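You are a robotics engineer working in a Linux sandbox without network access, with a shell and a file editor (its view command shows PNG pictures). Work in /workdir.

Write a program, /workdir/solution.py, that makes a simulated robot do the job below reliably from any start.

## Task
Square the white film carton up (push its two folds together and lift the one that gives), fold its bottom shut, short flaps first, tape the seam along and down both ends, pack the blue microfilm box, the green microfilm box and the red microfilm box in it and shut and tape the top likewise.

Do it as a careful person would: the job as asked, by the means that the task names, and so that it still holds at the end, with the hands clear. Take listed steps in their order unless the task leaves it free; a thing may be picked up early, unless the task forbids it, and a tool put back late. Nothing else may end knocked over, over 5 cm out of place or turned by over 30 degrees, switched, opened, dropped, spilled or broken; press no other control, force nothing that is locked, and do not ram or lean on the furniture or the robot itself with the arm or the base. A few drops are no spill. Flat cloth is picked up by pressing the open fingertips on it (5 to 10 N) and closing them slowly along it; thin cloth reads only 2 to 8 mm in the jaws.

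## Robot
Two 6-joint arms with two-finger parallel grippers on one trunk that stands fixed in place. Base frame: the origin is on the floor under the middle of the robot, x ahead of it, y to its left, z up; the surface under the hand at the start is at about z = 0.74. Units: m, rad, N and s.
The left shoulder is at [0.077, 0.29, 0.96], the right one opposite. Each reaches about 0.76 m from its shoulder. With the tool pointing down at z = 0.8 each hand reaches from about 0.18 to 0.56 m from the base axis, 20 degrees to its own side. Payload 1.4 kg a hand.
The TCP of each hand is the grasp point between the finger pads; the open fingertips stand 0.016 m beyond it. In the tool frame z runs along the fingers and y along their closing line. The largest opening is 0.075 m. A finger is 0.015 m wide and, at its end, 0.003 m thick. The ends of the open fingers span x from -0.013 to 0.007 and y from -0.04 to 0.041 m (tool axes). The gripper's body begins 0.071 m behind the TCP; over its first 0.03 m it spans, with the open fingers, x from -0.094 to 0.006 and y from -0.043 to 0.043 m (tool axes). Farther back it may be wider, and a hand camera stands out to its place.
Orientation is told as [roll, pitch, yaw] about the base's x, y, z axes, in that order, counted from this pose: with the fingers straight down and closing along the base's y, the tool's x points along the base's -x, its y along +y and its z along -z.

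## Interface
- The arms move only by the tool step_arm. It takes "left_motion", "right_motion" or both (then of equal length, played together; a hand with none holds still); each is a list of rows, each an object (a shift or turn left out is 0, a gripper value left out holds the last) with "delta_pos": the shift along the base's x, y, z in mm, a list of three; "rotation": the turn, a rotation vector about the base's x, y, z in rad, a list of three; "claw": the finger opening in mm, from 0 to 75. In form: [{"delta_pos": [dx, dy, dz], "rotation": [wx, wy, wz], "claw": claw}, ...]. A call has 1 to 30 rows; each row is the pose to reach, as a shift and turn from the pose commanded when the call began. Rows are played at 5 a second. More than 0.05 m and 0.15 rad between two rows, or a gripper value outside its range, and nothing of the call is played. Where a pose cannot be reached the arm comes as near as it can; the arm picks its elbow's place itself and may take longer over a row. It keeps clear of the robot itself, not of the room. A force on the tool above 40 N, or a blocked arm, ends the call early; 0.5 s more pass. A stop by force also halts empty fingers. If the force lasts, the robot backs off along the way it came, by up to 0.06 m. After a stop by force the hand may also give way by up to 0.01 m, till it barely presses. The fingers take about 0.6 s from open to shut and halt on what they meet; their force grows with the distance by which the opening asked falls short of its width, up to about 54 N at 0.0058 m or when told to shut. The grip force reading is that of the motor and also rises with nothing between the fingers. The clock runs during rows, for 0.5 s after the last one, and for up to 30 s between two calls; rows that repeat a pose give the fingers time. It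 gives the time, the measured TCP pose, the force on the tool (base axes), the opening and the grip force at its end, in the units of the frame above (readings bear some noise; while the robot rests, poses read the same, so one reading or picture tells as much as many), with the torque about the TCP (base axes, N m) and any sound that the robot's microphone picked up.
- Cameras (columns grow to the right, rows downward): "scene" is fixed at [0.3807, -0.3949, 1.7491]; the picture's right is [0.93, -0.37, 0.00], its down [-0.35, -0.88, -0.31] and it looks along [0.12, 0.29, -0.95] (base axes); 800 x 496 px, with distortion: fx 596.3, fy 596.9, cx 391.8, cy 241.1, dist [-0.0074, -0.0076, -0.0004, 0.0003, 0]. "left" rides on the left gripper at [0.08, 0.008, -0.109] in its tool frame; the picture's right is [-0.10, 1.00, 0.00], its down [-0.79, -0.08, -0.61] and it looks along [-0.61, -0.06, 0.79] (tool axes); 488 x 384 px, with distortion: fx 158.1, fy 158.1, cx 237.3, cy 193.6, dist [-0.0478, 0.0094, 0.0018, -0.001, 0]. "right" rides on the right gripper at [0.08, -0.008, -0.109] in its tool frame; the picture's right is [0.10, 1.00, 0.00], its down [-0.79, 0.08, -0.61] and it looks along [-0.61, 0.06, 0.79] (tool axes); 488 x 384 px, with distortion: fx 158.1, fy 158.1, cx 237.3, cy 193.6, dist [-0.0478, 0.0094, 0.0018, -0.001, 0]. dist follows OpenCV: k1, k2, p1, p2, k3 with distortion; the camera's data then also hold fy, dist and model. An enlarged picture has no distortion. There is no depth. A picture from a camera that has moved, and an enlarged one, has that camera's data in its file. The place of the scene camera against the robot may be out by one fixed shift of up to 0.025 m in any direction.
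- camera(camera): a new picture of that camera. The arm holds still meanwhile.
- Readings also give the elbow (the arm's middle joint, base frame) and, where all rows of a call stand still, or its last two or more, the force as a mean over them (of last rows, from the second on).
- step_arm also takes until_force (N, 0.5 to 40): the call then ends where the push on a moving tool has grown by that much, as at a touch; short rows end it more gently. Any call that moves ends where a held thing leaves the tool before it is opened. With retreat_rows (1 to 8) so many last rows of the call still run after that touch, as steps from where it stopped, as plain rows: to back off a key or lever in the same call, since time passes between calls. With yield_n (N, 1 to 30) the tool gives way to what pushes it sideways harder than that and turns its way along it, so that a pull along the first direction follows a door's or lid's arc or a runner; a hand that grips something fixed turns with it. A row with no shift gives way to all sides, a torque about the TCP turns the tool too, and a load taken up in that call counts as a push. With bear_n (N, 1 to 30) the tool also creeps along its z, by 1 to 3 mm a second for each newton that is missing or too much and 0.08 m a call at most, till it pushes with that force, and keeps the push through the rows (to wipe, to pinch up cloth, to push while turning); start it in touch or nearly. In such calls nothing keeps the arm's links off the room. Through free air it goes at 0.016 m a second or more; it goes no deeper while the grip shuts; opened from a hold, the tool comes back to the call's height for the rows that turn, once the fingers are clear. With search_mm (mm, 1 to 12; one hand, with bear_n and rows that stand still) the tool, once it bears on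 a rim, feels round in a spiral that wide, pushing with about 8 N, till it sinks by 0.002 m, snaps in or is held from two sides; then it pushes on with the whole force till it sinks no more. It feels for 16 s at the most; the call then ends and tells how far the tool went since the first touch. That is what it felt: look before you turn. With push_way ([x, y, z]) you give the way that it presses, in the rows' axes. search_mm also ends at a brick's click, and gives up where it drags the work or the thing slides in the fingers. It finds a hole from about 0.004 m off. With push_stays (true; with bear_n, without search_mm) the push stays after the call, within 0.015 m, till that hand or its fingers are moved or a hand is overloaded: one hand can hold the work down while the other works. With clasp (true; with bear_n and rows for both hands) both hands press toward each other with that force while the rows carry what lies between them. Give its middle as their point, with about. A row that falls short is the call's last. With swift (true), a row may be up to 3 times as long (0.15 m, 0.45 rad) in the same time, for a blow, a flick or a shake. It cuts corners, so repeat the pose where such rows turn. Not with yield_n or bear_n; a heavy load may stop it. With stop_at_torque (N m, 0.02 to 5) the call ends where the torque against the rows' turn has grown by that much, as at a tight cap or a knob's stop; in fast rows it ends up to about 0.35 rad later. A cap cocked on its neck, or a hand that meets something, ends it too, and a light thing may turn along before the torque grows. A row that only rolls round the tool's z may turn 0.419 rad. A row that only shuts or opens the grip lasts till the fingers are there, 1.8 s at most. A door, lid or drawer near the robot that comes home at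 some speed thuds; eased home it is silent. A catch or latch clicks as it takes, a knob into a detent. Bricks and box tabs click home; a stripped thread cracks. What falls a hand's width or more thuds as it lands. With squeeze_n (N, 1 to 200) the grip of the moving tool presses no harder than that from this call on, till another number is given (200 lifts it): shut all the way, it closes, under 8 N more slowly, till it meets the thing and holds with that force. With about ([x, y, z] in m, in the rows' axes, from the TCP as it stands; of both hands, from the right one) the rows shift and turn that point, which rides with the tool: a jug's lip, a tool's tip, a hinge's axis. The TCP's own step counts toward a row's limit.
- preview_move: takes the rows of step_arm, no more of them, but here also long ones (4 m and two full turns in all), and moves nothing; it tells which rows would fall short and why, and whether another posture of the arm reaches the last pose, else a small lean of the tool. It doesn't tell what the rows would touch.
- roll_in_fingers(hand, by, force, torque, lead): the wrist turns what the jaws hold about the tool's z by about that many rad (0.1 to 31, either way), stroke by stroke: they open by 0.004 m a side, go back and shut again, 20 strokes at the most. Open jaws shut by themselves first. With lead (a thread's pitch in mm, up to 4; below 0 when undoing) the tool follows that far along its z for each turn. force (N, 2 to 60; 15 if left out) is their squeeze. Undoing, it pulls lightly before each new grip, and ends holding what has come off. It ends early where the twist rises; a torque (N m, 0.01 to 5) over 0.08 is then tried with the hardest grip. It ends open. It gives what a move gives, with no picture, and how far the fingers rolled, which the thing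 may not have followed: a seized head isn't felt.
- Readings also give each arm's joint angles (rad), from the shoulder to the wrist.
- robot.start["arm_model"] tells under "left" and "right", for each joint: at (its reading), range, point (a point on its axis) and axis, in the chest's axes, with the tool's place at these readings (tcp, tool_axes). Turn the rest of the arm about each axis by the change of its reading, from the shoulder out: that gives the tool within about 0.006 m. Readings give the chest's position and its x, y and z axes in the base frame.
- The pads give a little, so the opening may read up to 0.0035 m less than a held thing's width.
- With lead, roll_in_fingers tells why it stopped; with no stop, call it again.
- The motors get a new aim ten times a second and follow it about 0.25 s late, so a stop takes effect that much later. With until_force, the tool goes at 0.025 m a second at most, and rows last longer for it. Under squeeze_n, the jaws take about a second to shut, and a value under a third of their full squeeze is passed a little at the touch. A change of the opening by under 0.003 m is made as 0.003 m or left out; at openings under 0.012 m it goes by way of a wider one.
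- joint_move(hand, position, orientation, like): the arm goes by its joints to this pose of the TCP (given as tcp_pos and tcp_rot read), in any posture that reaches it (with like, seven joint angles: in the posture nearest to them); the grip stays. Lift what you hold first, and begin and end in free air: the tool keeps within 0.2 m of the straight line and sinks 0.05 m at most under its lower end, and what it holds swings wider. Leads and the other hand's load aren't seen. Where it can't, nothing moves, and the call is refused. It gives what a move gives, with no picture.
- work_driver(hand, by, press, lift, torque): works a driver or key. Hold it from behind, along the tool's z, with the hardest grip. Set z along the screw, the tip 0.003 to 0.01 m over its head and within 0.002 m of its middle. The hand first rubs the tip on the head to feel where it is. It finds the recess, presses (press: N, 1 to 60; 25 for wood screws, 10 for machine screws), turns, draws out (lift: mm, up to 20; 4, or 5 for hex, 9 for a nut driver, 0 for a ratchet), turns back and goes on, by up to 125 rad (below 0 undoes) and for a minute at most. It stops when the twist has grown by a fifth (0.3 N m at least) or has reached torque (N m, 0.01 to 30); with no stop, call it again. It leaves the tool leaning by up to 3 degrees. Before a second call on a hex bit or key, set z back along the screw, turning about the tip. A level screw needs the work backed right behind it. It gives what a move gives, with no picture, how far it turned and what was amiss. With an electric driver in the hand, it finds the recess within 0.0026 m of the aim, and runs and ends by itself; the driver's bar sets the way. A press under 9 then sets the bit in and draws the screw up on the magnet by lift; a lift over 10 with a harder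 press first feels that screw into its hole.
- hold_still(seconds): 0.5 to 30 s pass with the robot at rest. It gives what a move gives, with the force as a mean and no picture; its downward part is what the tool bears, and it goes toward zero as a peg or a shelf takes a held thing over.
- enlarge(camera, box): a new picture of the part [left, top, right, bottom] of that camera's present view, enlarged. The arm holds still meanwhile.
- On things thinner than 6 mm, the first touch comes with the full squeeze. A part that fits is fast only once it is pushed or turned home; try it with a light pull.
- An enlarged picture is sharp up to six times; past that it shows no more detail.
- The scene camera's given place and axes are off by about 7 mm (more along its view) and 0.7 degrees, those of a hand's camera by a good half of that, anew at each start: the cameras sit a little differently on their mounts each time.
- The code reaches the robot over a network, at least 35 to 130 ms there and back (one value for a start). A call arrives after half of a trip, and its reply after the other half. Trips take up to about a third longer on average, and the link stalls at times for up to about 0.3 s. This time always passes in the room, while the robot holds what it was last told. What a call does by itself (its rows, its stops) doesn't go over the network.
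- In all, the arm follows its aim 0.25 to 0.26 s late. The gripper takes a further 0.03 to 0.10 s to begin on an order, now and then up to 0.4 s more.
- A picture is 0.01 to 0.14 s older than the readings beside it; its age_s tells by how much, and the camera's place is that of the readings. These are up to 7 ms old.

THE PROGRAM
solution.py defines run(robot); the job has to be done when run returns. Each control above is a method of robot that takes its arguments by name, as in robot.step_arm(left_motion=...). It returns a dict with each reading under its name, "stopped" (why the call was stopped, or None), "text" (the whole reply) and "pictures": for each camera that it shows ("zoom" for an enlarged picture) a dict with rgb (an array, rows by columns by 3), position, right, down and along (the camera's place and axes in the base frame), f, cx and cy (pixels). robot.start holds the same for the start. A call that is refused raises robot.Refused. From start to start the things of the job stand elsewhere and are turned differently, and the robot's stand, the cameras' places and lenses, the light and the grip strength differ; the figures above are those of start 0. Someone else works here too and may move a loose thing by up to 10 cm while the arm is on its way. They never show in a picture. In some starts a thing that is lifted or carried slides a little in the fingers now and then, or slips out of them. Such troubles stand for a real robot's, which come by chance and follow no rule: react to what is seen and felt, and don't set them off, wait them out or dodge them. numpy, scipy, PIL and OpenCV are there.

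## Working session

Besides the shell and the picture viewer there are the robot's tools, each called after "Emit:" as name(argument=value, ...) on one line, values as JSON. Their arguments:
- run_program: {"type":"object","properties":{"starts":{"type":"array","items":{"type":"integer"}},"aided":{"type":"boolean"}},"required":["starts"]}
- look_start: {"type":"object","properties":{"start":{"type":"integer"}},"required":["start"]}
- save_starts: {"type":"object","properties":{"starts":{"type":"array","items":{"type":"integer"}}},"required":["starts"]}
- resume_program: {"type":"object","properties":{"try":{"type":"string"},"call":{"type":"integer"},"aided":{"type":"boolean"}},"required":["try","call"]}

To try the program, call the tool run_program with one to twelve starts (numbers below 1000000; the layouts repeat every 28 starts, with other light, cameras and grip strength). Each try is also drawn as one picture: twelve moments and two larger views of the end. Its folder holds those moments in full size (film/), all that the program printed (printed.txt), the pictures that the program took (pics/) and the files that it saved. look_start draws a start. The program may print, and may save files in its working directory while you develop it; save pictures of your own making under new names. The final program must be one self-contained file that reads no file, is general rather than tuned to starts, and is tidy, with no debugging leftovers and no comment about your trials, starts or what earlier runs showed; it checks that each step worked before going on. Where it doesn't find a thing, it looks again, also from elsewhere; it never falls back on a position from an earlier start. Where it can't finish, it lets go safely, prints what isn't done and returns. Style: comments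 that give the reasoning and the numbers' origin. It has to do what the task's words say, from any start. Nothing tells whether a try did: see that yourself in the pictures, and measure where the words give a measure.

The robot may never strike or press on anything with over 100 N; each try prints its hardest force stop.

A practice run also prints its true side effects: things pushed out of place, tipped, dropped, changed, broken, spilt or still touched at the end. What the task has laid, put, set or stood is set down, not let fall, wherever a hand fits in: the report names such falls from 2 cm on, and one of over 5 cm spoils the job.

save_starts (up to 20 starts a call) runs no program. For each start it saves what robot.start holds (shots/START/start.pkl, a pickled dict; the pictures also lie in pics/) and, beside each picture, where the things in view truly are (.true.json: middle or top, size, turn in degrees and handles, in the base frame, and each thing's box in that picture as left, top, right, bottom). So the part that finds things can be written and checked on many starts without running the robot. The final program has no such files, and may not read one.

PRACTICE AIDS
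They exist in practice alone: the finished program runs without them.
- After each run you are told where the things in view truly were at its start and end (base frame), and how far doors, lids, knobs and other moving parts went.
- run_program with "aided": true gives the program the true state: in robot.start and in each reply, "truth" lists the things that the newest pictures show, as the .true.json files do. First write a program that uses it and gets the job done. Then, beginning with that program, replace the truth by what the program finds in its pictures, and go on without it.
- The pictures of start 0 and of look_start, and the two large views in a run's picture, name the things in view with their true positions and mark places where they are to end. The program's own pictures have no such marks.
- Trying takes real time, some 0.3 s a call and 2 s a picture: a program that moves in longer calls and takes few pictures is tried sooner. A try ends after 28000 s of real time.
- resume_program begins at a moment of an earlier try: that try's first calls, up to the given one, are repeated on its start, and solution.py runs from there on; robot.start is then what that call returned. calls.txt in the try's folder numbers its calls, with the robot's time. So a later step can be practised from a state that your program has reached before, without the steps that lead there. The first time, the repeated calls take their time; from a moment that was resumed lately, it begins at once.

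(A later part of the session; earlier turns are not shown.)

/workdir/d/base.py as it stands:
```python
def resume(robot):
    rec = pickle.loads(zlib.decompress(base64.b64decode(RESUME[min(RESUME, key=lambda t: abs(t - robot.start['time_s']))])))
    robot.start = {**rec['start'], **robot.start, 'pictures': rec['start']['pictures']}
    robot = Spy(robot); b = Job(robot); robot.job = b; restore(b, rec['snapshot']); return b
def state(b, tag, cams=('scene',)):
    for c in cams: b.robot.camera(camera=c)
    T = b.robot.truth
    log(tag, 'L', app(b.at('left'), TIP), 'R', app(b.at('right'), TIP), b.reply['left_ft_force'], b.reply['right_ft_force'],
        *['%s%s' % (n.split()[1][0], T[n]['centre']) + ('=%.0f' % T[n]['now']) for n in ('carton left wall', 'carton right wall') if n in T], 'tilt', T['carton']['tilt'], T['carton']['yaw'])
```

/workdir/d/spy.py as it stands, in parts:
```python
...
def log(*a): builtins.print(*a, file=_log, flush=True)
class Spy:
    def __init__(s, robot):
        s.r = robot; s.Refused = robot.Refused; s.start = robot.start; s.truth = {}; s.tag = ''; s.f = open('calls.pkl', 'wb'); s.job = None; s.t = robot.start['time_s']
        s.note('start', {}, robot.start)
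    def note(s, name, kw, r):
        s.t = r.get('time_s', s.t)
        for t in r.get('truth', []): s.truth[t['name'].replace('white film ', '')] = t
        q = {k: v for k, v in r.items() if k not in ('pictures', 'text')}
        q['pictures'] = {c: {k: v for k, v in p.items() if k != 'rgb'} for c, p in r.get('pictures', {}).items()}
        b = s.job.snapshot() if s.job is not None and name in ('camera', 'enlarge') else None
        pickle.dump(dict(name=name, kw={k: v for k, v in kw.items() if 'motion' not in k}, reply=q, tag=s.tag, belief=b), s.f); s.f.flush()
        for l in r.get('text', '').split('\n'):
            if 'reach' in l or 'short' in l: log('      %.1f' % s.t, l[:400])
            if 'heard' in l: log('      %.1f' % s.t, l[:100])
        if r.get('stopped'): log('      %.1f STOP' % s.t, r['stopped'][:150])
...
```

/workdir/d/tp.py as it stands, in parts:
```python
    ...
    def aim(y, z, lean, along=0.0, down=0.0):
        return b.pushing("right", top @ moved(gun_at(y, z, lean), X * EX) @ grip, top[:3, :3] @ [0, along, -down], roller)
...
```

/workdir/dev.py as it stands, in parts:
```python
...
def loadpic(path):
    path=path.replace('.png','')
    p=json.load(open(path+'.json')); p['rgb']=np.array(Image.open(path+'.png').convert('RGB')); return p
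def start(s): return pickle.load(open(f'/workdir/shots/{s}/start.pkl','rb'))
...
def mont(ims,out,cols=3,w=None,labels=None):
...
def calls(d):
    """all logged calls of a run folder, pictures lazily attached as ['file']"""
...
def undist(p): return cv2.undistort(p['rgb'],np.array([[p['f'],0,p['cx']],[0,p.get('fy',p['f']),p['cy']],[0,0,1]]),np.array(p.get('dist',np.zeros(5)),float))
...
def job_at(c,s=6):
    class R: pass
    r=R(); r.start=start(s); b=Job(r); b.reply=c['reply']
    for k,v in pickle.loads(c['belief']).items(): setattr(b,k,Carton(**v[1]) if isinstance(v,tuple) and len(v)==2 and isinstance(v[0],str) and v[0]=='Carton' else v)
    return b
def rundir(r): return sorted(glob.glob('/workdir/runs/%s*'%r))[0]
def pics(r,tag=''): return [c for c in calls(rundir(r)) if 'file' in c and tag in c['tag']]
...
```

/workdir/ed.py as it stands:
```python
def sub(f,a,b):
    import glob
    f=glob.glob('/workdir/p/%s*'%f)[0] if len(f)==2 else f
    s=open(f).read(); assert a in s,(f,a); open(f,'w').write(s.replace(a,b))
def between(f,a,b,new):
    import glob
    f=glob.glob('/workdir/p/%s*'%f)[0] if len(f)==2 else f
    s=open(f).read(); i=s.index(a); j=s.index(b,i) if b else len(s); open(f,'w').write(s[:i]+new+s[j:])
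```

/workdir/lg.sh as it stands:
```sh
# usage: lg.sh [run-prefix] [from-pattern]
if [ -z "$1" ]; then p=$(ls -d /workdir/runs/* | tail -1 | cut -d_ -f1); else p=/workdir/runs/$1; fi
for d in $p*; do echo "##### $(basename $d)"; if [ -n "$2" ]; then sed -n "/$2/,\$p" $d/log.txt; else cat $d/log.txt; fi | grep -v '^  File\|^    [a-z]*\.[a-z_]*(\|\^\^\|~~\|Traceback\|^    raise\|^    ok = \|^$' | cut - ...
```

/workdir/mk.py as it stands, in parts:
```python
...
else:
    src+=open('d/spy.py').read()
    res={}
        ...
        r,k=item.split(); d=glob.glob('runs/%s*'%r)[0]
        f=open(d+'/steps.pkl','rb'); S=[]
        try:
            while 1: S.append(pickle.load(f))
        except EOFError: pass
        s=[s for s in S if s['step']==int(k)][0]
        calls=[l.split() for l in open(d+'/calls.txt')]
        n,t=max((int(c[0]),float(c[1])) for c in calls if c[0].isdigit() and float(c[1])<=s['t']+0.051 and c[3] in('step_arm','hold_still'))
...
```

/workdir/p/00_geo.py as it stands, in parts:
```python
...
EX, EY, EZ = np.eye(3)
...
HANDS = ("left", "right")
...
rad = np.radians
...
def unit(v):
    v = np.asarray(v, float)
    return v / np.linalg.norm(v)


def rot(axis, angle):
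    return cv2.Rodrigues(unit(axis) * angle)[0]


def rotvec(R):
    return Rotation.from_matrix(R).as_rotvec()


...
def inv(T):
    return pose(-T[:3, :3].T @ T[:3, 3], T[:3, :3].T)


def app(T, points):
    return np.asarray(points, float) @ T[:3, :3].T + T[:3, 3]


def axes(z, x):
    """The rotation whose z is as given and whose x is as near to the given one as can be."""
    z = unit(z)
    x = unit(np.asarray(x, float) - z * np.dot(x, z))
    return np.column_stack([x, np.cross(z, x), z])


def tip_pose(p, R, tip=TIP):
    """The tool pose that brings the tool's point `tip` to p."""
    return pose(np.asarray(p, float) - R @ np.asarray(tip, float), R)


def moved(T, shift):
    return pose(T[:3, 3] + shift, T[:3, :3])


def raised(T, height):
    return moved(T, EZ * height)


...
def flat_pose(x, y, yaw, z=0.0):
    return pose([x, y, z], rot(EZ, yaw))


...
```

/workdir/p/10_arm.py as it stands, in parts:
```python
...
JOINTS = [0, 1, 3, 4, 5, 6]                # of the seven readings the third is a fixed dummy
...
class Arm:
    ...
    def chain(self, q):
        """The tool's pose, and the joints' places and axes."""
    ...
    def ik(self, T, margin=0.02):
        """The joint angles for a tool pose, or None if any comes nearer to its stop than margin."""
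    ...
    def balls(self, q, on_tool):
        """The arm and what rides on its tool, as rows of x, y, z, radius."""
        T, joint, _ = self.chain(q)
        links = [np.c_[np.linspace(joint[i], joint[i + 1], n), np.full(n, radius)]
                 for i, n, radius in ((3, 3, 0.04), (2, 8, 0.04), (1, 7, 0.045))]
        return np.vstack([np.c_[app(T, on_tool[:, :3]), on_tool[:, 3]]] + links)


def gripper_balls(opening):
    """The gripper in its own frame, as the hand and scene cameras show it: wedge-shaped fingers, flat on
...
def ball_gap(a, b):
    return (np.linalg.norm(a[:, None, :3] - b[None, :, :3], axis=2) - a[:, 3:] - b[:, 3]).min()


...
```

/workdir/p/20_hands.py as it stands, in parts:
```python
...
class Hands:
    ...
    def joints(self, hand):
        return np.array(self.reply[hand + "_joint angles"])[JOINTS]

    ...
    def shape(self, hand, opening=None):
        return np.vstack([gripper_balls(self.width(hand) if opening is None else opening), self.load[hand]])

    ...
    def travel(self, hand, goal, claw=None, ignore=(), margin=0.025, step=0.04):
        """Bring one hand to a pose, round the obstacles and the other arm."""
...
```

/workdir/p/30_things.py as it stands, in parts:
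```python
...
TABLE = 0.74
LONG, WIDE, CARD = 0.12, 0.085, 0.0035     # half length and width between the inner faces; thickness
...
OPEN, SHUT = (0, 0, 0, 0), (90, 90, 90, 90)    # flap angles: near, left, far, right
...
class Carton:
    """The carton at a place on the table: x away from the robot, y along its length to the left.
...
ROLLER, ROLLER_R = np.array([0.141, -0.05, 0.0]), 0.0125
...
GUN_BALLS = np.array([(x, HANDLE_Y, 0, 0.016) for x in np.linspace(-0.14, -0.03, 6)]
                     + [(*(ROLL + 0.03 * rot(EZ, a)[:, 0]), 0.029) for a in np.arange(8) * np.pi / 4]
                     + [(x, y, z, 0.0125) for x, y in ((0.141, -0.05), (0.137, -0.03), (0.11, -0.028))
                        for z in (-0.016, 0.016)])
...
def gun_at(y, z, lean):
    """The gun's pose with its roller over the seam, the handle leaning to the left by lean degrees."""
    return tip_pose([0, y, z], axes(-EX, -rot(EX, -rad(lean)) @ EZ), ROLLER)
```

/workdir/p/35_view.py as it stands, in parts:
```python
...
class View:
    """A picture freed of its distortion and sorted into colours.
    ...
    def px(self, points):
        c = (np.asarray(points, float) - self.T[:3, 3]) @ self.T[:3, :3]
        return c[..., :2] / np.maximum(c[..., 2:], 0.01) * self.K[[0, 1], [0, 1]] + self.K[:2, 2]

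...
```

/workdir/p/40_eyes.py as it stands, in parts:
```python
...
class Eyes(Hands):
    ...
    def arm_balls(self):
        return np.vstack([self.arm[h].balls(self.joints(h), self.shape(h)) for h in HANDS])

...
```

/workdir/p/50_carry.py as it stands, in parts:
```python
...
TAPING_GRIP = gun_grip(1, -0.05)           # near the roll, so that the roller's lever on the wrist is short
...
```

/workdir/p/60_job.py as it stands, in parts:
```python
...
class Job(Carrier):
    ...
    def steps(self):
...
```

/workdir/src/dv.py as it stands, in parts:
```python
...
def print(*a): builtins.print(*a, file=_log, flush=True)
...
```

```bash
cd /workdir; sh lg.sh 071 | tail -50; ls runs/071_start0/pics | tail -5; python3 - <<'E'
exec(open('dev.py').read())
P=pics('071')
print([(i,os.path.basename(c['file'])) for i,c in enumerate(P)][-6:])
mont([P[-1]['file'],P[-2]['file']],'a.jpg',2,800)
E
```

```text
##### 071_start0
    take gun [ 0.36  -0.66   0.611] [ 0.355 -0.661  0.623]
    width 0.0217
[ -0.146  -0.055 -25.   ] roller [   5. -146.  -55.] [2.4, -1.6, -4.6] [] true-read [-2.  1. -6.] 89 [0.351, -0.148, 0.884] -92.0 [90.3, 88.6]
[ -0.136  -0.055 -25.      5.5  ] roller [   5. -135.  -55.] [1.2, -6.4, -3.5] [] true-read [-1. -2. -6.] 90 [0.351, -0.148, 0.884] -92.0 [90.3, 88.6]
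      440.1 heard: rip, rip
[ -0.136  -0.005 -25.      5.5  ] roller [   3. -135.   -7.] [0.5, -3.5, -6.5] ['heard: rip, rip'] true-read [-2. -2. -6.] 89 [0.351, -0.148, 0.884] -92.0 [90.3, 88.6]
[ -0.136   0.008 -20.      3.   ] roller [   5. -132.   10.] [1.3, -2.7, -1.3] [] true-read [-2. -1. -6.] 90 [0.351, -0.148, 0.884] -92.0 [90.3, 88.6]
[ -0.133   0.024 -10.      1.   ] roller [  11. -124.   23.] [-1.1, -0.9, -4.2] [] true-read [-3. -1. -7.] 88 [0.351, -0.148, 0.884] -92.0 [90.3, 88.6]
[-0.112  0.028 10.   ] roller [  13. -111.   27.] [-1.3, -1.1, -4.8] [] true-read [-4. -0. -6.] 88 [0.351, -0.148, 0.884] -92.0 [90.3, 88.6]
[-0.112  0.02  15.   ] roller [  16. -112.   23.] [-1.0, -0.9, -2.8] [] true-read [-5. -1. -6.] 89 [0.351, -0.148, 0.884] -92.0 [90.3, 88.9]
      452.8 heard: rip
[-0.112  0.016 15.     0.     6.   ] roller [  17. -110.   19.] [-0.2, -1.0, 2.5] ['heard: rip'] true-read [-5. -1. -4.] 89 [0.351, -0.148, 0.884] -92.0 [90.3, 90.3]
      455.4 heard: rip
[-0.07   0.016 15.     0.     6.   ] roller [ 17. -75.  19.] [-0.8, -2.0, 1.6] ['heard: rip'] true-read [-5. -2. -4.] 89 [0.351, -0.148, 0.884] -92.0 [90.3, 90.3]
--- dx 0.008
[-0.046  0.016 15.     0.     6.   ] roller [ 23. -46.  19.] [-1.6, -2.7, -0.5] [] true-read [-5. -1. -3.] 89 [0.341, -0.148, 0.884] -92.0 [90.3, 90.3]
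      474.2 heard: rip
[-0.046  0.016 15.     0.     6.   ] roller [ 16. -49.  19.] [-1.3, -2.1, 0.9] ['heard: rip'] true-read [-5. -1. -3.] 89 [0.341, -0.148, 0.884] -92.0 [90.2, 90.3]
--- dx 0.013
[-0.022  0.016 15.     0.     6.   ] roller [ 29. -23.  19.] [-1.7, -2.5, 2.2] [] true-read [-4. -2. -3.] 90 [0.341, -0.148, 0.884] -92.0 [90.2, 90.3]
      488.1 heard: rip
[-0.022  0.016 15.     0.     6.   ] roller [ 14. -24.  19.] [-1.1, -3.7, 1.7] ['heard: rip'] true-read [-5. -2. -3.] 89 [0.341, -0.148, 0.884] -92.0 [90.2, 90.3]
--- dx 0.018
[ 0.002  0.016 15.     0.     6.   ] roller [35.  1. 19.] [-2.9, -3.4, 1.8] [] true-read [-4. -2. -3.] 90 [0.341, -0.148, 0.884] -92.0 [90.2, 90.3]
      502.2 heard: rip
[ 0.002  0.016 15.     0.     6.   ] roller [15. -0. 19.] [-1.2, -3.2, 1.4] ['heard: rip'] true-read [-5. -2. -3.] 89 [0.341, -0.148, 0.884] -92.0 [90.2, 90.3]
--- dx -0.011
      506.9 heard: rip
      508.7 heard: rip
[ 0.026  0.016 15.     0.     6.   ] roller [ 4. 25. 19.] [-2.4, -2.6, 1.1] ['heard: rip'] true-read [-4. -2. -3.] 89 [0.341, -0.148, 0.884] -92.0 [90.2, 90.3]
--- dx -0.016
      515.0 heard: rip
[ 0.05   0.016 15.     0.     6.   ] roller [ 1. 47. 19.] [-1.8, -3.1, 2.7] ['heard: rip'] true-read [-5. -2. -3.] 90 [0.341, -0.148, 0.884] -92.0 [90.2, 90.3]
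--- dx -0.021
      521.2 heard: rip
[ 0.074  0.016 15.     0.     6.   ] roller [-6. 71. 19.] [-2.5, -2.4, 0.5] ['heard: rip'] true-read [-4. -1. -3.] 90 [0.341, -0.148, 0.884] -92.0 [90.2, 90.3]
      528.3 heard: rip
[ 0.09   0.016 20.     0.     6.   ] roller [13. 86. 19.] [-1.4, -3.0, 0.2] ['heard: rip'] true-read [-5. -2. -4.] 89 [0.341, -0.148, 0.884] -92.0 [90.2, 90.3]
[ 0.1    0.016 30.     0.     6.   ] roller [12. 95. 18.] [-1.6, -3.3, 0.8] [] true-read [-5. -1. -4.] 89 [0.341, -0.148, 0.884] -92.0 [90.2, 90.3]
      534.1 heard: rip
[ 0.108  0.016 45.     0.     6.   ] roller [ 11. 105.  17.] [-1.9, -3.5, 0.2] ['heard: rip'] true-read [-5. -0. -4.] 89 [0.341, -0.148, 0.884] -92.0 [90.2, 90.3]
[ 0.112  0.016 60.     0.     6.   ] roller [ 12. 109.  16.] [-2.4, -5.2, 1.9] [] true-read [-5.  0. -5.] 89 [0.341, -0.148, 0.884] -92.0 [90.2, 90.3]
[ 0.112  0.016 75.     0.     6.   ] roller [ 12. 111.  15.] [-2.5, -6.4, 1.6] [] true-read [-4.  1. -5.] 89 [0.341, -0.148, 0.884] -92.0 [90.2, 90.3]
[ 0.113  0.016 88.     0.     6.   ] roller [ 12. 112.  15.] [-2.0, -5.0, 2.4] [] true-read [-4.  1. -6.] 88 [0.341, -0.148, 0.884] -92.0 [90.2, 90.3]
[[-0.042 -0.002  0.999  0.465]
 [-0.998  0.037 -0.042  0.15 ]
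 [-0.037 -0.999 -0.004  0.996]
 [ 0.     0.     0.     1.   ]] [ 1.122  1.04   1.155 -0.616  2.735 -1.525]
301_scene.png
303_scene.json
303_scene.png
305_scene.json
305_scene.png
[(19, '295_scene.png'), (20, '297_scene.png'), (21, '299_scene.png'), (22, '301_scene.png'), (23, '303_scene.png'), (24, '305_scene.png')]
```

View /workdir/v/a.jpg

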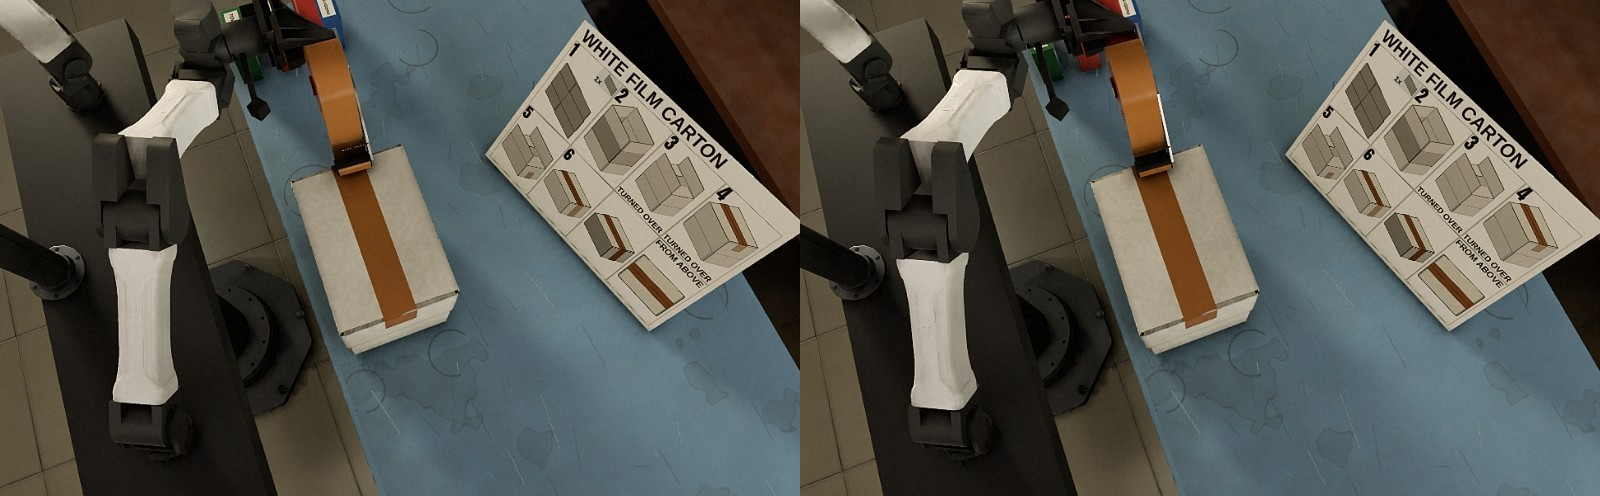

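```bash
cd /workdir; cat > t6.py <<'E'
exec(open('dev.py').read())
grip=TAPING_GRIP; G=gripper_balls(0.022); back=inv(grip); load=np.c_[app(back,GUN_BALLS[:,:3]),GUN_BALLS[:,3]]
wall,lid=LONG+CARD+ROLLER_R,CARD+ROLLER_R
pts=[(0.113,lid,88),(wall,0,90),(wall,-0.055,95),(wall+0.03,-0.055,80)]
cases=[]
for x in (0.43,0.475):
  for lower in (OPEN,SHUT):
    top=Carton(flat_pose(x,-0.16,rad(3),TABLE),True,lower=lower).top()
    R=[]
    for p in pts:
        q=A['right'].ik(top@moved(gun_at(*p),0.012*EX)@grip,-0.3)
        R.append(A['right'].balls(q,np.vstack([G[G[:,3]>0],load])))
        print(x,lower[0],p,np.degrees(np.minimum(q-A['right'].lo,A['right'].hi-q)).round())
    cases.append((top,np.vstack(R)))
L=gripper_balls(0); L=np.vstack([L[L[:,3]>0],L[L[:,3]==0][::6]])
res=[]
for x,y,head,lean,roll in itertools.product((-0.06,-0.045,0.045,0.06),(-0.03,0.02,0.06,0.09),range(-90,1,30),(10,20,30,40),range(-120,121,30)):
    z=rot(EZ,rad(head))@np.array([math.sin(rad(lean)),0,-math.cos(rad(lean))])
    R=axes(z,rot(EZ,rad(head))@-EX)@rot(EZ,rad(roll))
    g=9;m=9
    for top,B in cases:
        q=A['left'].ik(top@tip_pose([x,y,CARD],R),0.1); q2=A['left'].ik(top@tip_pose([x,y,CARD+0.03],R),0.05)
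        if q is None or q2 is None: g=-1;break
        g=min(g,ball_gap(A['left'].balls(q,L),B)); m=min(m,np.minimum(q-A['left'].lo,A['left'].hi-q).min())
    if g>0: res.append((round(g*1e3),x,y,head,lean,roll,round(np.degrees(m))))
res.sort(reverse=True)
for lean in (10,20,30,40): print([r for r in res if r[4]==lean][:6])
E
python3 t6.py
```

```text
0.43 0 (0.113, 0.016, 88) [106.  66.  80.  45.  24.  30.]
0.43 0 (0.136, 0, 90) [105.  59.  71.  46.  23.  28.]
0.43 0 (0.136, -0.055, 95) [105.  48.  68.  38.  23.  23.]
0.43 0 (0.166, -0.055, 80) [104.  52.  62.  48.  22.  38.]
0.43 90 (0.113, 0.016, 88) [106.  55.  79.  34.  24.  30.]
0.43 90 (0.136, 0, 90) [105.  47.  69.  37.  23.  28.]
0.43 90 (0.136, -0.055, 95) [105.  34.  59.  32.  23.  23.]
0.43 90 (0.166, -0.055, 80) [104.  41.  58.  41.  22.  38.]
0.475 0 (0.113, 0.016, 88) [111.  62.  71.  49.  29.  30.]
0.475 0 (0.136, 0, 90) [109.  54.  62.  50.  27.  28.]
0.475 0 (0.136, -0.055, 95) [109.  44.  59.  43.  27.  23.]
0.475 0 (0.166, -0.055, 80) [108.  47.  52.  54.  26.  38.]
0.475 90 (0.113, 0.016, 88) [111.  51.  71.  38.  29.  30.]
0.475 90 (0.136, 0, 90) [109.  43.  60.  42.  27.  28.]
0.475 90 (0.136, -0.055, 95) [109.  29.  48.  39.  27.  23.]
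0.475 90 (0.166, -0.055, 80) [108.  36.  47.  47.  26.  38.]
[]
[(23, -0.06, 0.09, -30, 20, 90, 22), (23, -0.06, 0.06, -30, 20, -60, 19), (17, -0.045, 0.09, -30, 20, 120, 23), (17, -0.045, 0.06, -30, 20, -90, 7), (16, -0.045, 0.06, -30, 20, 120, 21), (16, -0.06, 0.09, -60, 20, 30, 19)]
[(40, -0.045, 0.02, -30, 30, -60, 32), (39, -0.06, 0.02, -30, 30, -60, 33), (35, -0.06, 0.06, 0, 30, -30, 18), (34, -0.06, 0.02, -60, 30, -60, 32), (31, -0.06, 0.09, 0, 30, -30, 25), (28, -0.06, 0.06, -30, 30, -60, 36)]
[(38, -0.045, 0.02, -60, 40, -30, 50), (32, -0.06, 0.02, -60, 40, 0, 51), (32, -0.06, -0.03, -60, 40, -60, 48), (29, -0.045, -0.03, -60, 40, -60, 45), (28, -0.045, 0.02, -30, 40, -30, 48), (26, -0.045, 0.09, 0, 40, 0, 33)]
```

```bash
cd /workdir; head -3 runs/071_start0/calls.txt; tail -8 runs/071_start0/calls.txt | cut -c1-200; cat runs/071_start0/printed.txt | tail -8; ls old src; python3 - <<'E'
exec(open('dev.py').read())
C=calls(rundir('071'))
print(C[-1]['reply']['stopped'], C[-1]['reply']['left_tcp_pos'])
for run in ('045','071'):
    C=calls(rundir(run)) if os.path.exists(rundir(run)+'/calls.pkl') else []
    G=gripper_balls(0.01)
    for c in C[-25:]:
        r=c['reply']
        B=[A[h].balls(np.array(r[h+'_joint angles'])[JOINTS],G) for h in HANDS]
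        print(run,c['name'],r['time_s'],round(1e3*ball_gap(*B)),r['left_tcp_pos'],r['right_tcp_pos'])
E
```

```text
1 3.6 s step_arm
2 8.2 s step_arm
3 8.2 s camera
256 534.2 s camera
257 537.1 s step_arm
258 537.2 s camera
259 540.1 s step_arm
260 540.2 s camera
261 542.8 s step_arm
262 542.8 s camera
263 547.8 s step_arm
    self.move(hand, poses[:-1], claw, step=step + 0.008, turn=0.145)
    ~~~~~~~~~^^^^^^^^^^^^^^^^^^^^^^^^^^^^^^^^^^^^^^^^^^^^^^^^^^^^^^^
  File "solution.py", line 339, in move
    self.go(**{hand: poses}, claw=None if claw is None else {hand: claw}, **options)
    ~~~~~~~^^^^^^^^^^^^^^^^^^^^^^^^^^^^^^^^^^^^^^^^^^^^^^^^^^^^^^^^^^^^^^^^^^^^^^^^^
  File "solution.py", line 333, in go
    raise Failed("a move was cut short: " + why)
<run_path>.Failed: a move was cut short: out of reach
old:
e1.py
e10.py
e11.py
e12.py
e13.py
e14.py
e15.py
e16.py
e17.py
e18.py
e19.py
e2.py
e20.py
e21.py
e22.py
e23.py
e24.py
e25.py
e26.py
e3.py
e4.py
e5.py
e6.py
e7.py
e8.py
e9.py
mk.sh
mks.py
res.py
t1.py
t2.py
t3.py
t4.py
t5.py
t6.py
t7.py
t8.py
t9.py

src:
bot.py
cam.py
cl.py
dv.py
gun.py
hit.py
kin.py
quiet.py
res.py
ro.py
s.py
s6.py
t.py
tp.py
None [0.3772, -0.0094, 1.0878]
071 step_arm 511.3 359 [0.2975, 0.3961, 0.9991] [0.4401, -0.1055, 1.1626]
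071 step_arm 513.2 361 [0.2975, 0.3961, 0.9991] [0.4407, -0.1075, 1.1536]
071 step_arm 515.0 341 [0.2975, 0.3961, 0.9991] [0.4422, -0.0849, 1.1528]
071 camera 515.0 341 [0.2975, 0.3961, 0.9991] [0.4422, -0.0849, 1.1528]
071 step_arm 516.6 339 [0.2975, 0.3961, 0.9991] [0.4417, -0.0824, 1.1605]
071 step_arm 517.5 338 [0.2975, 0.3961, 0.9991] [0.4374, -0.0827, 1.1617]
071 step_arm 519.5 338 [0.2975, 0.3962, 0.9991] [0.4364, -0.0836, 1.1536]
071 step_arm 521.2 318 [0.2975, 0.3962, 0.9991] [0.4378, -0.0615, 1.1532]
071 camera 521.2 318 [0.2975, 0.3962, 0.9991] [0.4378, -0.0615, 1.1532]
071 step_arm 522.9 316 [0.2976, 0.3962, 0.9991] [0.4372, -0.0596, 1.1627]
071 step_arm 524.2 323 [0.2976, 0.3962, 0.9991] [0.4571, -0.0596, 1.1637]
071 step_arm 526.2 325 [0.2976, 0.3961, 0.9991] [0.4568, -0.0596, 1.1535]
071 step_arm 528.3 293 [0.2976, 0.3962, 0.9991] [0.4583, -0.0291, 1.1507]
071 camera 528.3 293 [0.2976, 0.3962, 0.9991] [0.4583, -0.0291, 1.1507]
071 step_arm 530.9 251 [0.2976, 0.3962, 0.9991] [0.4591, 0.0128, 1.1401]
071 camera 530.9 251 [0.2976, 0.3962, 0.9991] [0.4591, 0.0128, 1.1401]
071 step_arm 534.1 192 [0.2976, 0.3962, 0.9991] [0.4614, 0.0675, 1.1152]
071 camera 534.1 192 [0.2976, 0.3962, 0.9991] [0.4614, 0.0675, 1.1152]
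071 step_arm 537.1 141 [0.2976, 0.3962, 0.9991] [0.4648, 0.1071, 1.0805]
071 camera 537.1 141 [0.2976, 0.3962, 0.9991] [0.4648, 0.1071, 1.0805]
071 step_arm 540.1 127 [0.2976, 0.3962, 0.9991] [0.4654, 0.1354, 1.037]
071 camera 540.1 127 [0.2976, 0.3962, 0.9991] [0.4654, 0.1354, 1.037]
071 step_arm 542.8 122 [0.2976, 0.3962, 0.9991] [0.465, 0.1497, 0.9964]
071 camera 542.8 122 [0.2976, 0.3962, 0.9991] [0.465, 0.1497, 0.9964]
071 step_arm 547.8 42 [0.3772, -0.0094, 1.0878] [0.4649, 0.1497, 0.9964]
```

```bash
cd /workdir; python3 - <<'E'
from ed import *
sub('mk.py',"""        s=[s for s in S if s['step']==int(k)][0]
""","""        if k[0]=='t':
            f=open(d+'/calls.pkl','rb'); C=[]
            try:
                while 1: C.append(pickle.load(f))
            except EOFError: pass
            c=min((c for c in C if c['belief']),key=lambda c:abs(c['reply']['time_s']-float(k[1:])))
            s=dict(step=-1,name=c['tag'],t=c['reply']['time_s'],snapshot=c['belief'],start=pickle.load(open(d+'/start.pk','rb')))
        else: s=[s for s in S if s['step']==int(k)][0]
""")
sub('mk.py',"""        f=open(d+'/steps.pkl','rb'); S=[]
        try:
            while 1: S.append(pickle.load(f))
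        except EOFError: pass
""","""        S=[]
        try:
            f=open(d+'/steps.pkl','rb')
            while 1: S.append(pickle.load(f))
        except (EOFError,OSError): pass
""")
sub('d/spy.py',"""        s.note('start', {}, robot.start)
""","""        s.note('start', {}, robot.start)
        pickle.dump({**{k: v for k, v in robot.start.items() if k not in ('pictures', 'text', 'truth')}, 'pictures': {'scene': {'position': robot.start['pictures']['scene']['position']}}}, open('start.pk', 'wb'))
""")
import pickle,glob
s=pickle.load(open('runs/067_start0/steps.pkl','rb'))['start']; pickle.dump(s,open('runs/071_start0/start.pk','wb'))
E
cat > d/pv.py <<'E'
def run(robot):
    b = resume(robot); robot = b.robot; top = b.carton.top()
    def preview(poses):
        rows = [{"delta_pos": (1e3 * (T[:3, 3] - b.aim['left'][:3, 3])).tolist(), "rotation": rotvec(T[:3, :3] @ b.aim['left'][:3, :3].T).tolist()} for T in poses]
        return robot.r.preview_move(left_motion=rows)['text']
    L = gripper_balls(0); fellow = b.arm['right'].balls(b.joints('right'), b.shape('right'))
    for x, y, head, lean, roll in [(-0.045, 0.02, -30, 30, -60), (-0.06, 0.06, 0, 30, -30), (-0.06, 0.09, -30, 20, 90), (-0.06, 0.06, -30, 20, -60), (-0.045, 0.02, -60, 40, -30), (-0.045, 0.06, -30, 30, -90), (-0.045,0.06,-30,30,100), (0.045,0.06,-30,35,-60)]:
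        z = rot(EZ, rad(head)) @ np.array([math.sin(rad(lean)), 0, -math.cos(rad(lean))]); R = axes(z, rot(EZ, rad(head)) @ -EX) @ rot(EZ, rad(roll))
        T = top @ tip_pose([x, y, CARD], R)
        got = []
        b.move = lambda hand, poses, *a, **k: got.extend(poses)
        try: b.travel('left', raised(T, 0.03), margin=0.018)
        except Failed as e: log(x, y, head, lean, roll, e); continue
        poses = [got[i] for i in np.linspace(0, len(got) - 1, 26).astype(int)] + [raised(T, 0.02), raised(T, 0.01), T, raised(T, -0.012)]
        gaps = [round(1e3 * ball_gap(b.arm['left'].balls(b.arm['left'].ik(P, -0.3), L), fellow)) for P in poses]
        log(x, y, head, lean, roll, gaps[10:]); log('   ', preview(poses)[:700])
E
RES="071 t542.8" python3 mk.py d/base.py d/pv.py
```

```text
Traceback (most recent call last):
  File "/workdir/mk.py", line 22, in <module>
    c=min((c for c in C if c['belief']),key=lambda c:abs(c['reply']['time_s']-float(k[1:])))
  File "/workdir/mk.py", line 22, in <lambda>
    c=min((c for c in C if c['belief']),key=lambda c:abs(c['reply']['time_s']-float(k[1:])))
                                                         ~~~~~~~~~~^^^^^^^^^^
KeyError: 'time_s'
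```

```bash
cd /workdir; python3 - <<'E'
from ed import *
sub('d/spy.py',"reply=q, tag","t=s.t, reply=q, tag")
sub('mk.py',"""            c=min((c for c in C if c['belief']),key=lambda c:abs(c['reply']['time_s']-float(k[1:])))
            s=dict(step=-1,name=c['tag'],t=c['reply']['time_s'],""","""            for c in C: tt=c['t']=c['reply'].get('time_s') or tt
            c=min((c for c in C if c['belief']),key=lambda c:abs(c['t']-float(k[1:])))
            s=dict(step=-1,name=c['tag'],t=c['t'],""")
E
RES="071 t542.8" python3 mk.py d/base.py d/pv.py
```

```text
resume 071_start0 call 261  542.8 542.8
```

Emit:
resume_program(try="071_start0", call=261, aided=true)

```text
start 0: the program ran to its end; ended at 545 s after 8 calls; force stops 0; side effects: film tape gun is still touched; picture: runs/072_start0/film.png
truly, at the start (base frame, m): blue microfilm box middle [0.567, 0.081, 0.789], turned -43.0 degrees; white film carton inside top [0.431, -0.14, 0.828], turned -84.0 degrees; green microfilm box middle [0.513, 0.218, 0.789], turned -129.0 degrees; red microfilm box middle [0.404, 0.153, 0.789], turned 63.0 degrees; white film carton left bottom flap middle [0.382, -0.11, 0.749], turned to 0.0 degrees (shut 90.0, open 0.0); white film carton front bottom flap middle [0.382, -0.146, 0.742], turned to 0.0 degrees (shut 90.0, open 0.0); white film carton left wall middle [0.479, -0.1, 0.749], turned to 2.0 degrees (shut 90.0, open 0.0); white film carton back bottom flap middle [0.4, -0.314, 0.752], turned to 0.0 degrees (shut 90.0, open 0.0); white film carton back wall middle [0.5, -0.304, 0.752], turned to 178.0 degrees (shut 90.0, open 0.0); white film carton left top flap middle [0.576, -0.09, 0.749], turned to 0.0 degrees (shut 90.0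, open 0.0); white film carton front top flap middle [0.583, -0.124, 0.742], turned to 0.0 degrees (shut 90.0, open 0.0); white film carton back top flap middle [0.601, -0.293, 0.752], turned to 0.0 degrees (shut 90.0, open 0.0)
truly, at the end (base frame, m): white film carton middle [0.341, -0.148, 0.884], turned -92.0 degrees; blue microfilm box middle [0.515, 0.351, 0.789], turned 86.0 degrees; white film carton inside top [0.428, -0.151, 0.936], turned -92.0 degrees; green microfilm box middle [0.343, 0.347, 0.789], turned -92.0 degrees; red microfilm box middle [0.421, 0.344, 0.789], turned 86.0 degrees; red tape gun middle [0.451, 0.1, 1.006], turned -94.0 degrees; white film carton left wall middle [0.432, -0.028, 0.884], turned to 91.1 degrees (shut 90.0, open 0.0); white film carton left bottom flap middle [0.432, -0.071, 0.938], turned to 90.0 degrees (shut 90.0, open 0.0); white film carton left top flap middle [0.432, -0.028, 0.787], turned to 0.0 degrees (shut 90.0, open 0.0); white film carton back bottom flap middle [0.471, -0.15, 0.942], turned to 90.2 degrees (shut 90.0, open 0.0); white film carton front bottom flap middle [0.384, -0.15, 0.942], turned to 90.2 degrees (shut 90.0, open 0.0); white film carton back wall middle [0.515, -0.151, 0.884], turned to 88.9 degrees (shut 90.0, open 0.0); white film carton front top flap middle [0.342, -0.148, 0.783], turned to 1.8 degrees (shut 90.0, open 0.0); white film carton right bottom flap middle [0.424, -0.228, 0.938], turned to 90.0 degrees (shut 90.0, open 0.0); white film carton right wall middle [0.423, -0.271, 0.884], turned to 91.1 degrees (shut 90.0, open 0.0)
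truly, parts that move: white film carton left bottom flap turns from 90 (shut) to 0 (open) degrees: 0 at the start, 0 to 90 on the way, 90 at the end; white film carton front bottom flap turns from 90 (shut) to 0 (open) degrees: 0 at the start, 0 to 90.3 on the way, 90.2 at the end; white film carton left wall turns from 90 (shut) to 0 (open) degrees: 2 at the start, 2 to 91.1 on the way, 91.1 at the end; white film carton back bottom flap turns from 90 (shut) to 0 (open) degrees: 0 at the start, 0 to 90.3 on the way, 90.2 at the end; white film carton back wall turns from 90 (shut) to 0 (open) degrees: 178 at the start, 88.9 to 178 on the way, 88.9 at the end; white film carton left top flap turns from 90 (shut) to 0 (open) degrees: 0 at the start, 0 to 0 on the way, 0 at the end; white film carton front top flap turns from 90 (shut) to 0 (open) degrees: 0 at the start, -3.4 to 2.1 on the way, 1.8 at the end; white film carton back top flap turns from 90 (shut) to 0 (open) degrees: 0 at the start, 0 to 0 on the way, 0 at the end
```

```bash
cd /workdir; cat runs/072*/log.txt
```

```text
-0.045 0.02 -30 30 -60 [86, 69, 72, 81, 98, 99, 88, 77, 66, 61, 65, 73, 32, 19, 17, 46, 46, 39, 32, 24]
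    left hand would fall short: row 24, 25, 26, 27, 28, 29, 30 (row 24: the arm would meet the other arm; short by 0.008 m and 0.017 rad; another posture of the arm reaches the last pose)
-0.06 0.06 0 30 -30 [70, 70, 75, 96, 95, 82, 70, 53, 53, 65, 81, 62, 61, 40, 25, 27, 29, 33, 37, 43]
    left hand would fall short: row 18, 19, 20, 23, 24, 25, 26, 27, 28, 29, 30 (row 18: the arm would meet the other arm; short by 0.04 m and 0.105 rad; no clear posture reaches the last pose from here; it does with the tool turned by [-0.209, 0.07, -0.122] rad about the base axes)
-0.06 0.09 -30 20 90 [70, 88, 103, 111, 111, 86, 66, 66, 54, 50, 54, 54, 55, 48, 37, 41, 37, 33, 28, 24]
    left hand would fall short: row 29, 30 (row 29: the arm would meet the other arm; short by 0.011 m and 0.0 rad; no clear posture reaches the last pose from here; it does with the tool turned by [0.14, 0.227, 0.0] rad about the base axes)
-0.06 0.06 -30 20 -60 [95, 114, 134, 156, 156, 131, 107, 107, 85, 68, 57, 51, 48, 39, 29, 31, 27, 24, 22, 19]
    left hand would fall short: row 23, 24, 25, 26, 27, 28, 29, 30 (row 23: the arm would meet the other arm; short by 0.023 m and 0.035 rad; another posture of the arm reaches the last pose)
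-0.045 0.02 -60 40 -30 [64, 59, 55, 55, 63, 78, 86, 81, 75, 75, 63, 51, 41, 33, 27, 22, 26, 30, 34, 29]
    every row is in reach
-0.045 0.06 -30 30 -90 [75, 82, 105, 105, 97, 78, 60, 51, 61, 81, 72, 58, 58, 44, 41, 23, 21, 17, 14, 14]
    left hand would fall short: row 22, 23, 24, 25 (row 22: the arm would meet the other arm; short by 0.013 m and 0.035 rad; another posture of the arm reaches the last pose)
-0.045 0.06 -30 30 100 [117, 117, 101, 90, 85, 85, 92, 92, 74, 62, 52, 50, 56, 44, 39, 36, 33, 30, 27, 22]
    left hand would fall short: row 26, 27, 28, 29, 30 (row 26: the arm would meet the other arm; short by 0.019 m and 0.052 rad; no clear posture reaches the last pose from here; it does with the tool turned by [-0.332, 0.314, -0.262] rad about the base axes)
0.045 0.06 -30 35 -60 [76, 91, 81, 80, 80, 67, 57, 59, 66, 73, 73, 54, 38, 24, 14, 13, 11, 7, 4, -3]
    every row is in reach
```

```bash
cd /workdir; cat > t7.py <<'E'
exec(open('dev.py').read())
c=[c for c in calls(rundir('071')) if c['belief']][-1]
b=job_at(c,0); top=b.carton.top()
def parts(h,q):
    T,j,d=b.arm[h].chain(q)
    seg=lambda a,c:np.linspace(a,c,15)
    return dict(fing=app(T,seg([0,0,0.016],[-0.04,0,-0.07])),mot=app(T,seg([-0.044,0,-0.08],[-0.044,0,-0.167])),cam=app(T,seg([0.08,0,-0.11],[0.087,0,-0.12])),wr=seg(j[3],j[4]),fore=seg(j[2],j[3]),up=seg(j[1],j[2]))
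R=parts('right',b.joints('right'))
print(b.arm['right'].chain(b.joints('right'))[1])
bad=[range(24,31),[18,19,20,*range(23,31)],[29,30],range(23,31),[],range(22,26),range(26,31),[]]
for k,(x, y, head, lean, roll) in enumerate([(-0.045, 0.02, -30, 30, -60), (-0.06, 0.06, 0, 30, -30), (-0.06, 0.09, -30, 20, 90), (-0.06, 0.06, -30, 20, -60), (-0.045, 0.02, -60, 40, -30), (-0.045, 0.06, -30, 30, -90), (-0.045,0.06,-30,30,100), (0.045,0.06,-30,35,-60)]):
    z = rot(EZ, rad(head)) @ np.array([math.sin(rad(lean)), 0, -math.cos(rad(lean))]); Rm = axes(z, rot(EZ, rad(head)) @ -EX) @ rot(EZ, rad(roll))
    T = top @ tip_pose([x, y, CARD], Rm); got=[]
    b.move = lambda hand, poses, *a, **k: got.extend(poses)
    b.travel('left', raised(T, 0.03), margin=0.018)
    poses = [got[i] for i in np.linspace(0, len(got) - 1, 26).astype(int)] + [raised(T, 0.02), raised(T, 0.01), T, raised(T, -0.012)]
    B=list(bad[k]); rows=sorted({r for r in range(12,31) if (r in B)!=(r-1 in B) or (r in B)!=(r+1 in B)}|{30})
    for r in rows:
        L=parts('left',b.arm['left'].ik(poses[r-1],-0.3))
        D=sorted((round(1e3*np.linalg.norm(L[a][:,None]-R[c][None],axis=2).min()),a,c) for a in L for c in R)
        print(k,r,'BAD' if r in B else 'ok ',D[:5])
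E
python3 t7.py
```

```text
[[ 0.06  -0.3    0.919]
 [ 0.069 -0.282  0.96 ]
 [ 0.167 -0.077  1.094]
 [ 0.269  0.134  0.999]
 [ 0.301  0.201  0.998]
 [ 0.336  0.199  0.998]]
0 23 ok  [(95, 'cam', 'fore'), (95, 'cam', 'up'), (153, 'fing', 'fore'), (163, 'fing', 'up'), (172, 'mot', 'fore')]
0 24 BAD [(84, 'cam', 'fore'), (84, 'cam', 'up'), (167, 'fing', 'fore'), (175, 'mot', 'fore'), (178, 'fing', 'cam')]
0 30 BAD [(119, 'cam', 'up'), (126, 'cam', 'fore'), (133, 'fore', 'fore'), (156, 'mot', 'cam'), (158, 'wr', 'fore')]
1 17 ok  [(117, 'fing', 'fore'), (159, 'fing', 'up'), (168, 'fing', 'cam'), (178, 'cam', 'fore'), (183, 'cam', 'up')]
1 18 BAD [(96, 'fing', 'fore'), (111, 'fing', 'up'), (194, 'mot', 'fore'), (200, 'cam', 'fore'), (200, 'cam', 'up')]
1 20 BAD [(112, 'fing', 'fore'), (133, 'fing', 'up'), (159, 'cam', 'fore'), (159, 'cam', 'up'), (181, 'fing', 'cam')]
1 21 ok  [(129, 'fing', 'fore'), (142, 'cam', 'fore'), (143, 'cam', 'up'), (152, 'fing', 'up'), (168, 'fing', 'cam')]
1 22 ok  [(123, 'cam', 'fore'), (127, 'cam', 'up'), (152, 'fing', 'cam'), (168, 'fing', 'fore'), (200, 'fing', 'up')]
1 23 BAD [(121, 'cam', 'fore'), (126, 'cam', 'up'), (150, 'fing', 'cam'), (189, 'fing', 'fore'), (194, 'mot', 'cam')]
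1 30 BAD [(108, 'cam', 'up'), (118, 'cam', 'fore'), (132, 'fore', 'fore'), (137, 'mot', 'fore'), (137, 'wr', 'fore')]
2 28 ok  [(95, 'cam', 'cam'), (126, 'mot', 'fore'), (127, 'wr', 'fore'), (134, 'fing', 'cam'), (138, 'mot', 'up')]
2 29 BAD [(87, 'cam', 'cam'), (123, 'mot', 'fore'), (123, 'wr', 'fore'), (134, 'fore', 'fore'), (135, 'fing', 'cam')]
2 30 BAD [(77, 'cam', 'cam'), (119, 'mot', 'fore'), (119, 'wr', 'fore'), (126, 'fore', 'fore'), (134, 'mot', 'up')]
3 22 ok  [(124, 'fing', 'cam'), (127, 'cam', 'fore'), (146, 'cam', 'up'), (181, 'fing', 'fore'), (188, 'mot', 'cam')]
3 23 BAD [(112, 'cam', 'fore'), (124, 'fing', 'cam'), (126, 'cam', 'up'), (172, 'mot', 'cam'), (183, 'fing', 'fore')]
3 30 BAD [(104, 'cam', 'fore'), (109, 'cam', 'up'), (130, 'mot', 'cam'), (131, 'fing', 'cam'), (147, 'fore', 'fore')]
4 30 ok  [(99, 'cam', 'fore'), (106, 'cam', 'cam'), (135, 'fore', 'fore'), (152, 'mot', 'cam'), (152, 'wr', 'cam')]
5 21 ok  [(129, 'fing', 'fore'), (143, 'cam', 'fore'), (144, 'cam', 'up'), (150, 'fing', 'cam'), (159, 'fing', 'up')]
5 22 BAD [(111, 'fing', 'fore'), (130, 'fing', 'up'), (136, 'cam', 'fore'), (136, 'cam', 'up'), (146, 'mot', 'fore')]
5 25 BAD [(106, 'cam', 'fore'), (106, 'cam', 'up'), (130, 'fing', 'cam'), (134, 'mot', 'cam'), (147, 'fing', 'fore')]
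5 26 ok  [(118, 'mot', 'cam'), (119, 'fing', 'cam'), (128, 'cam', 'fore'), (128, 'cam', 'up'), (149, 'mot', 'fore')]
5 30 ok  [(99, 'mot', 'cam'), (106, 'fing', 'cam'), (120, 'wr', 'cam'), (130, 'mot', 'fore'), (130, 'wr', 'fore')]
6 25 ok  [(128, 'cam', 'cam'), (128, 'mot', 'fore'), (130, 'wr', 'fore'), (138, 'mot', 'up'), (138, 'wr', 'up')]
6 26 BAD [(116, 'mot', 'fore'), (116, 'wr', 'fore'), (122, 'mot', 'up'), (122, 'wr', 'up'), (125, 'cam', 'cam')]
6 30 BAD [(96, 'cam', 'cam'), (101, 'wr', 'fore'), (104, 'mot', 'fore'), (105, 'fore', 'fore'), (113, 'wr', 'up')]
7 30 ok  [(145, 'fore', 'fore'), (153, 'mot', 'cam'), (154, 'wr', 'cam'), (162, 'fore', 'wr'), (163, 'up', 'wr')]
```

```bash
cd /workdir; python3 - <<'E'
from ed import *
sub('t7.py',"    return dict(","    f=j[3]-j[2]; n=unit(np.cross(f,d[2])); n*=np.sign(n[2]); a=math.atan2(0.06,0.245); k=j[2]+0.06*(n*math.cos(a)+unit(f)*math.sin(a))\n    return dict(el=seg(j[2],k),")
sub('t7.py',"fore=seg(j[2],j[3])","fore=seg(k,j[3])")
sub('t7.py',"D[:5]","D[:3]")
E
python3 t7.py | tail -24
```

```text
0 30 BAD [(114, 'fore', 'fore'), (119, 'cam', 'up'), (127, 'cam', 'el')]
1 17 ok  [(89, 'fing', 'fore'), (120, 'fing', 'el'), (127, 'cam', 'el')]
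1 18 BAD [(52, 'fing', 'fore'), (60, 'fing', 'el'), (111, 'fing', 'up')]
1 20 BAD [(89, 'fing', 'fore'), (102, 'cam', 'el'), (102, 'cam', 'fore')]
1 21 ok  [(84, 'cam', 'el'), (84, 'cam', 'fore'), (113, 'fing', 'fore')]
1 22 ok  [(73, 'cam', 'el'), (73, 'cam', 'fore'), (127, 'cam', 'up')]
1 23 BAD [(82, 'cam', 'el'), (82, 'cam', 'fore'), (126, 'cam', 'up')]
1 30 BAD [(106, 'fore', 'fore'), (108, 'cam', 'up'), (113, 'fore', 'el')]
2 28 ok  [(95, 'cam', 'cam'), (107, 'fore', 'fore'), (110, 'fore', 'el')]
2 29 BAD [(87, 'cam', 'cam'), (102, 'fore', 'fore'), (105, 'fore', 'el')]
2 30 BAD [(77, 'cam', 'cam'), (95, 'fore', 'fore'), (100, 'fore', 'el')]
3 22 ok  [(88, 'cam', 'fore'), (98, 'cam', 'el'), (124, 'fing', 'cam')]
3 23 BAD [(80, 'cam', 'fore'), (87, 'cam', 'el'), (124, 'fing', 'cam')]
3 30 BAD [(109, 'cam', 'el'), (109, 'cam', 'up'), (130, 'mot', 'cam')]
4 30 ok  [(106, 'cam', 'cam'), (117, 'cam', 'fore'), (120, 'fore', 'fore')]
5 21 ok  [(87, 'cam', 'el'), (87, 'cam', 'fore'), (116, 'fing', 'fore')]
5 22 BAD [(80, 'cam', 'el'), (80, 'cam', 'fore'), (99, 'fing', 'fore')]
5 25 BAD [(88, 'cam', 'el'), (88, 'cam', 'fore'), (106, 'cam', 'up')]
5 26 ok  [(118, 'mot', 'cam'), (119, 'fing', 'cam'), (128, 'cam', 'el')]
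5 30 ok  [(99, 'mot', 'cam'), (106, 'fing', 'cam'), (114, 'fore', 'fore')]
6 25 ok  [(104, 'wr', 'fore'), (105, 'mot', 'fore'), (106, 'wr', 'el')]
6 26 BAD [(94, 'fore', 'fore'), (95, 'fore', 'el'), (95, 'wr', 'fore')]
6 30 BAD [(71, 'fore', 'fore'), (77, 'fore', 'el'), (82, 'wr', 'fore')]
7 30 ok  [(149, 'fore', 'fore'), (153, 'mot', 'cam'), (154, 'wr', 'cam')]
```

```bash
cd /workdir; python3 - <<'E'
from ed import *
between('10',"    def balls(self, q, on_tool):","def gripper_balls",'''    def balls(self, q, on_tool):
        """The arm and what rides on its tool, as rows of x, y, z, radius. The forearm does not start at
        the elbow's axis but from a housing that stands 0.06 m out from it."""
        T, joint, directions = self.chain(q)
        line = joint[3] - joint[2]
        corner = joint[2] + 0.057 * line + 0.23 * self.sense[1] * np.cross(line, directions[2])
        links = [np.c_[np.linspace(a, b, n), np.full(n, radius)] for a, b, n, radius in (
            (joint[3], joint[4], 3, 0.04), (corner, joint[3], 8, 0.04), (joint[1], joint[2], 7, 0.045))]
        return np.vstack([np.c_[app(T, on_tool[:, :3]), on_tool[:, 3]]] + links)


''')
E
python3 - <<'E'
exec(open('dev.py').read())
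c=[c for c in calls(rundir('071')) if c['belief']][-1]
b=job_at(c,0); p=loadpic(c['file']); v=View(p,b.fix,b.bare); im=undist(p)
B=b.arm_balls(); print(B[-18:-6],b.arm['right'].sense)
for (u,w),r,d in zip(v.px(B[:,:3]),B[:,3],(B[:,:3]-v.T[:3,3])@v.T[:3,2]):
    if r>0.015: cv2.circle(im,(int(u),int(w)),int(r*v.K[0,0]/d),(255,0,0),1)
mont([im],'a.jpg',1)
E
```

```text
[[ 0.269  0.134  0.999  0.04 ]
 [ 0.285  0.167  0.999  0.04 ]
 [ 0.301  0.201  0.998  0.04 ]
 [ 0.164 -0.084  1.034  0.04 ]
 [ 0.179 -0.053  1.029  0.04 ]
 [ 0.194 -0.022  1.024  0.04 ]
 [ 0.209  0.009  1.019  0.04 ]
 [ 0.224  0.04   1.014  0.04 ]
 [ 0.239  0.072  1.009  0.04 ]
 [ 0.254  0.103  1.004  0.04 ]
 [ 0.269  0.134  0.999  0.04 ]
 [ 0.069 -0.282  0.96   0.045]] [-1. -1. -1.]
```

View /workdir/v/a.jpg

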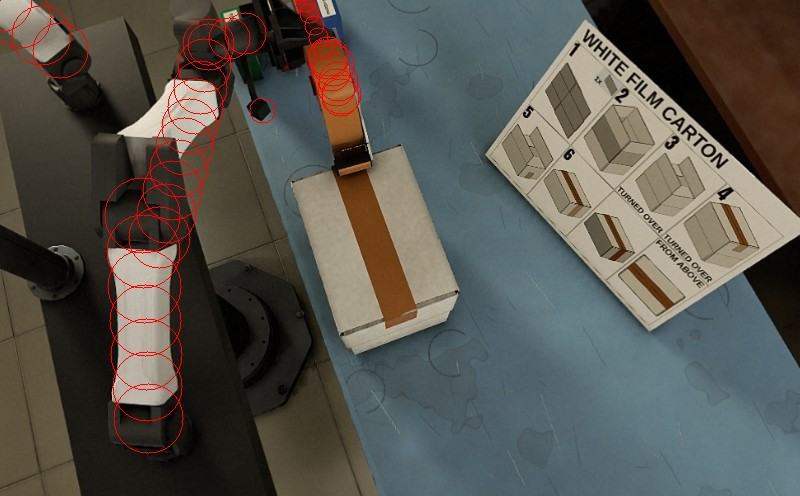

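```bash
cd /workdir; python3 - <<'E'
from ed import *
sub('10',"+ 0.23 * self.sense[1]","- 0.23 * self.sense[1]")
E
python3 - <<'E'
exec(open('dev.py').read())
P=[c for c in calls(rundir('071')) if c['belief'] and 'scene' in c['file']]
Q=[c for c in calls(rundir('054_start3')) if c['belief'] and 'scene' in c['file']]
ims=[]
for c,s in ((P[-1],0),(P[5],0),(Q[-2],3),(Q[-5],3)):
  b=job_at(c,s); p=loadpic(c['file']); v=View(p,b.fix,b.bare); im=undist(p)
  B=b.arm_balls()
  for (u,w),r,d in zip(v.px(B[:,:3]),B[:,3],(B[:,:3]-v.T[:3,3])@v.T[:3,2]):
    if r>0.015: cv2.circle(im,(int(u),int(w)),int(r*v.K[0,0]/d),(255,0,0),1)
  ims.append(im)
mont(ims,'a.jpg',2,700)
E
```

```text
(no output)
```

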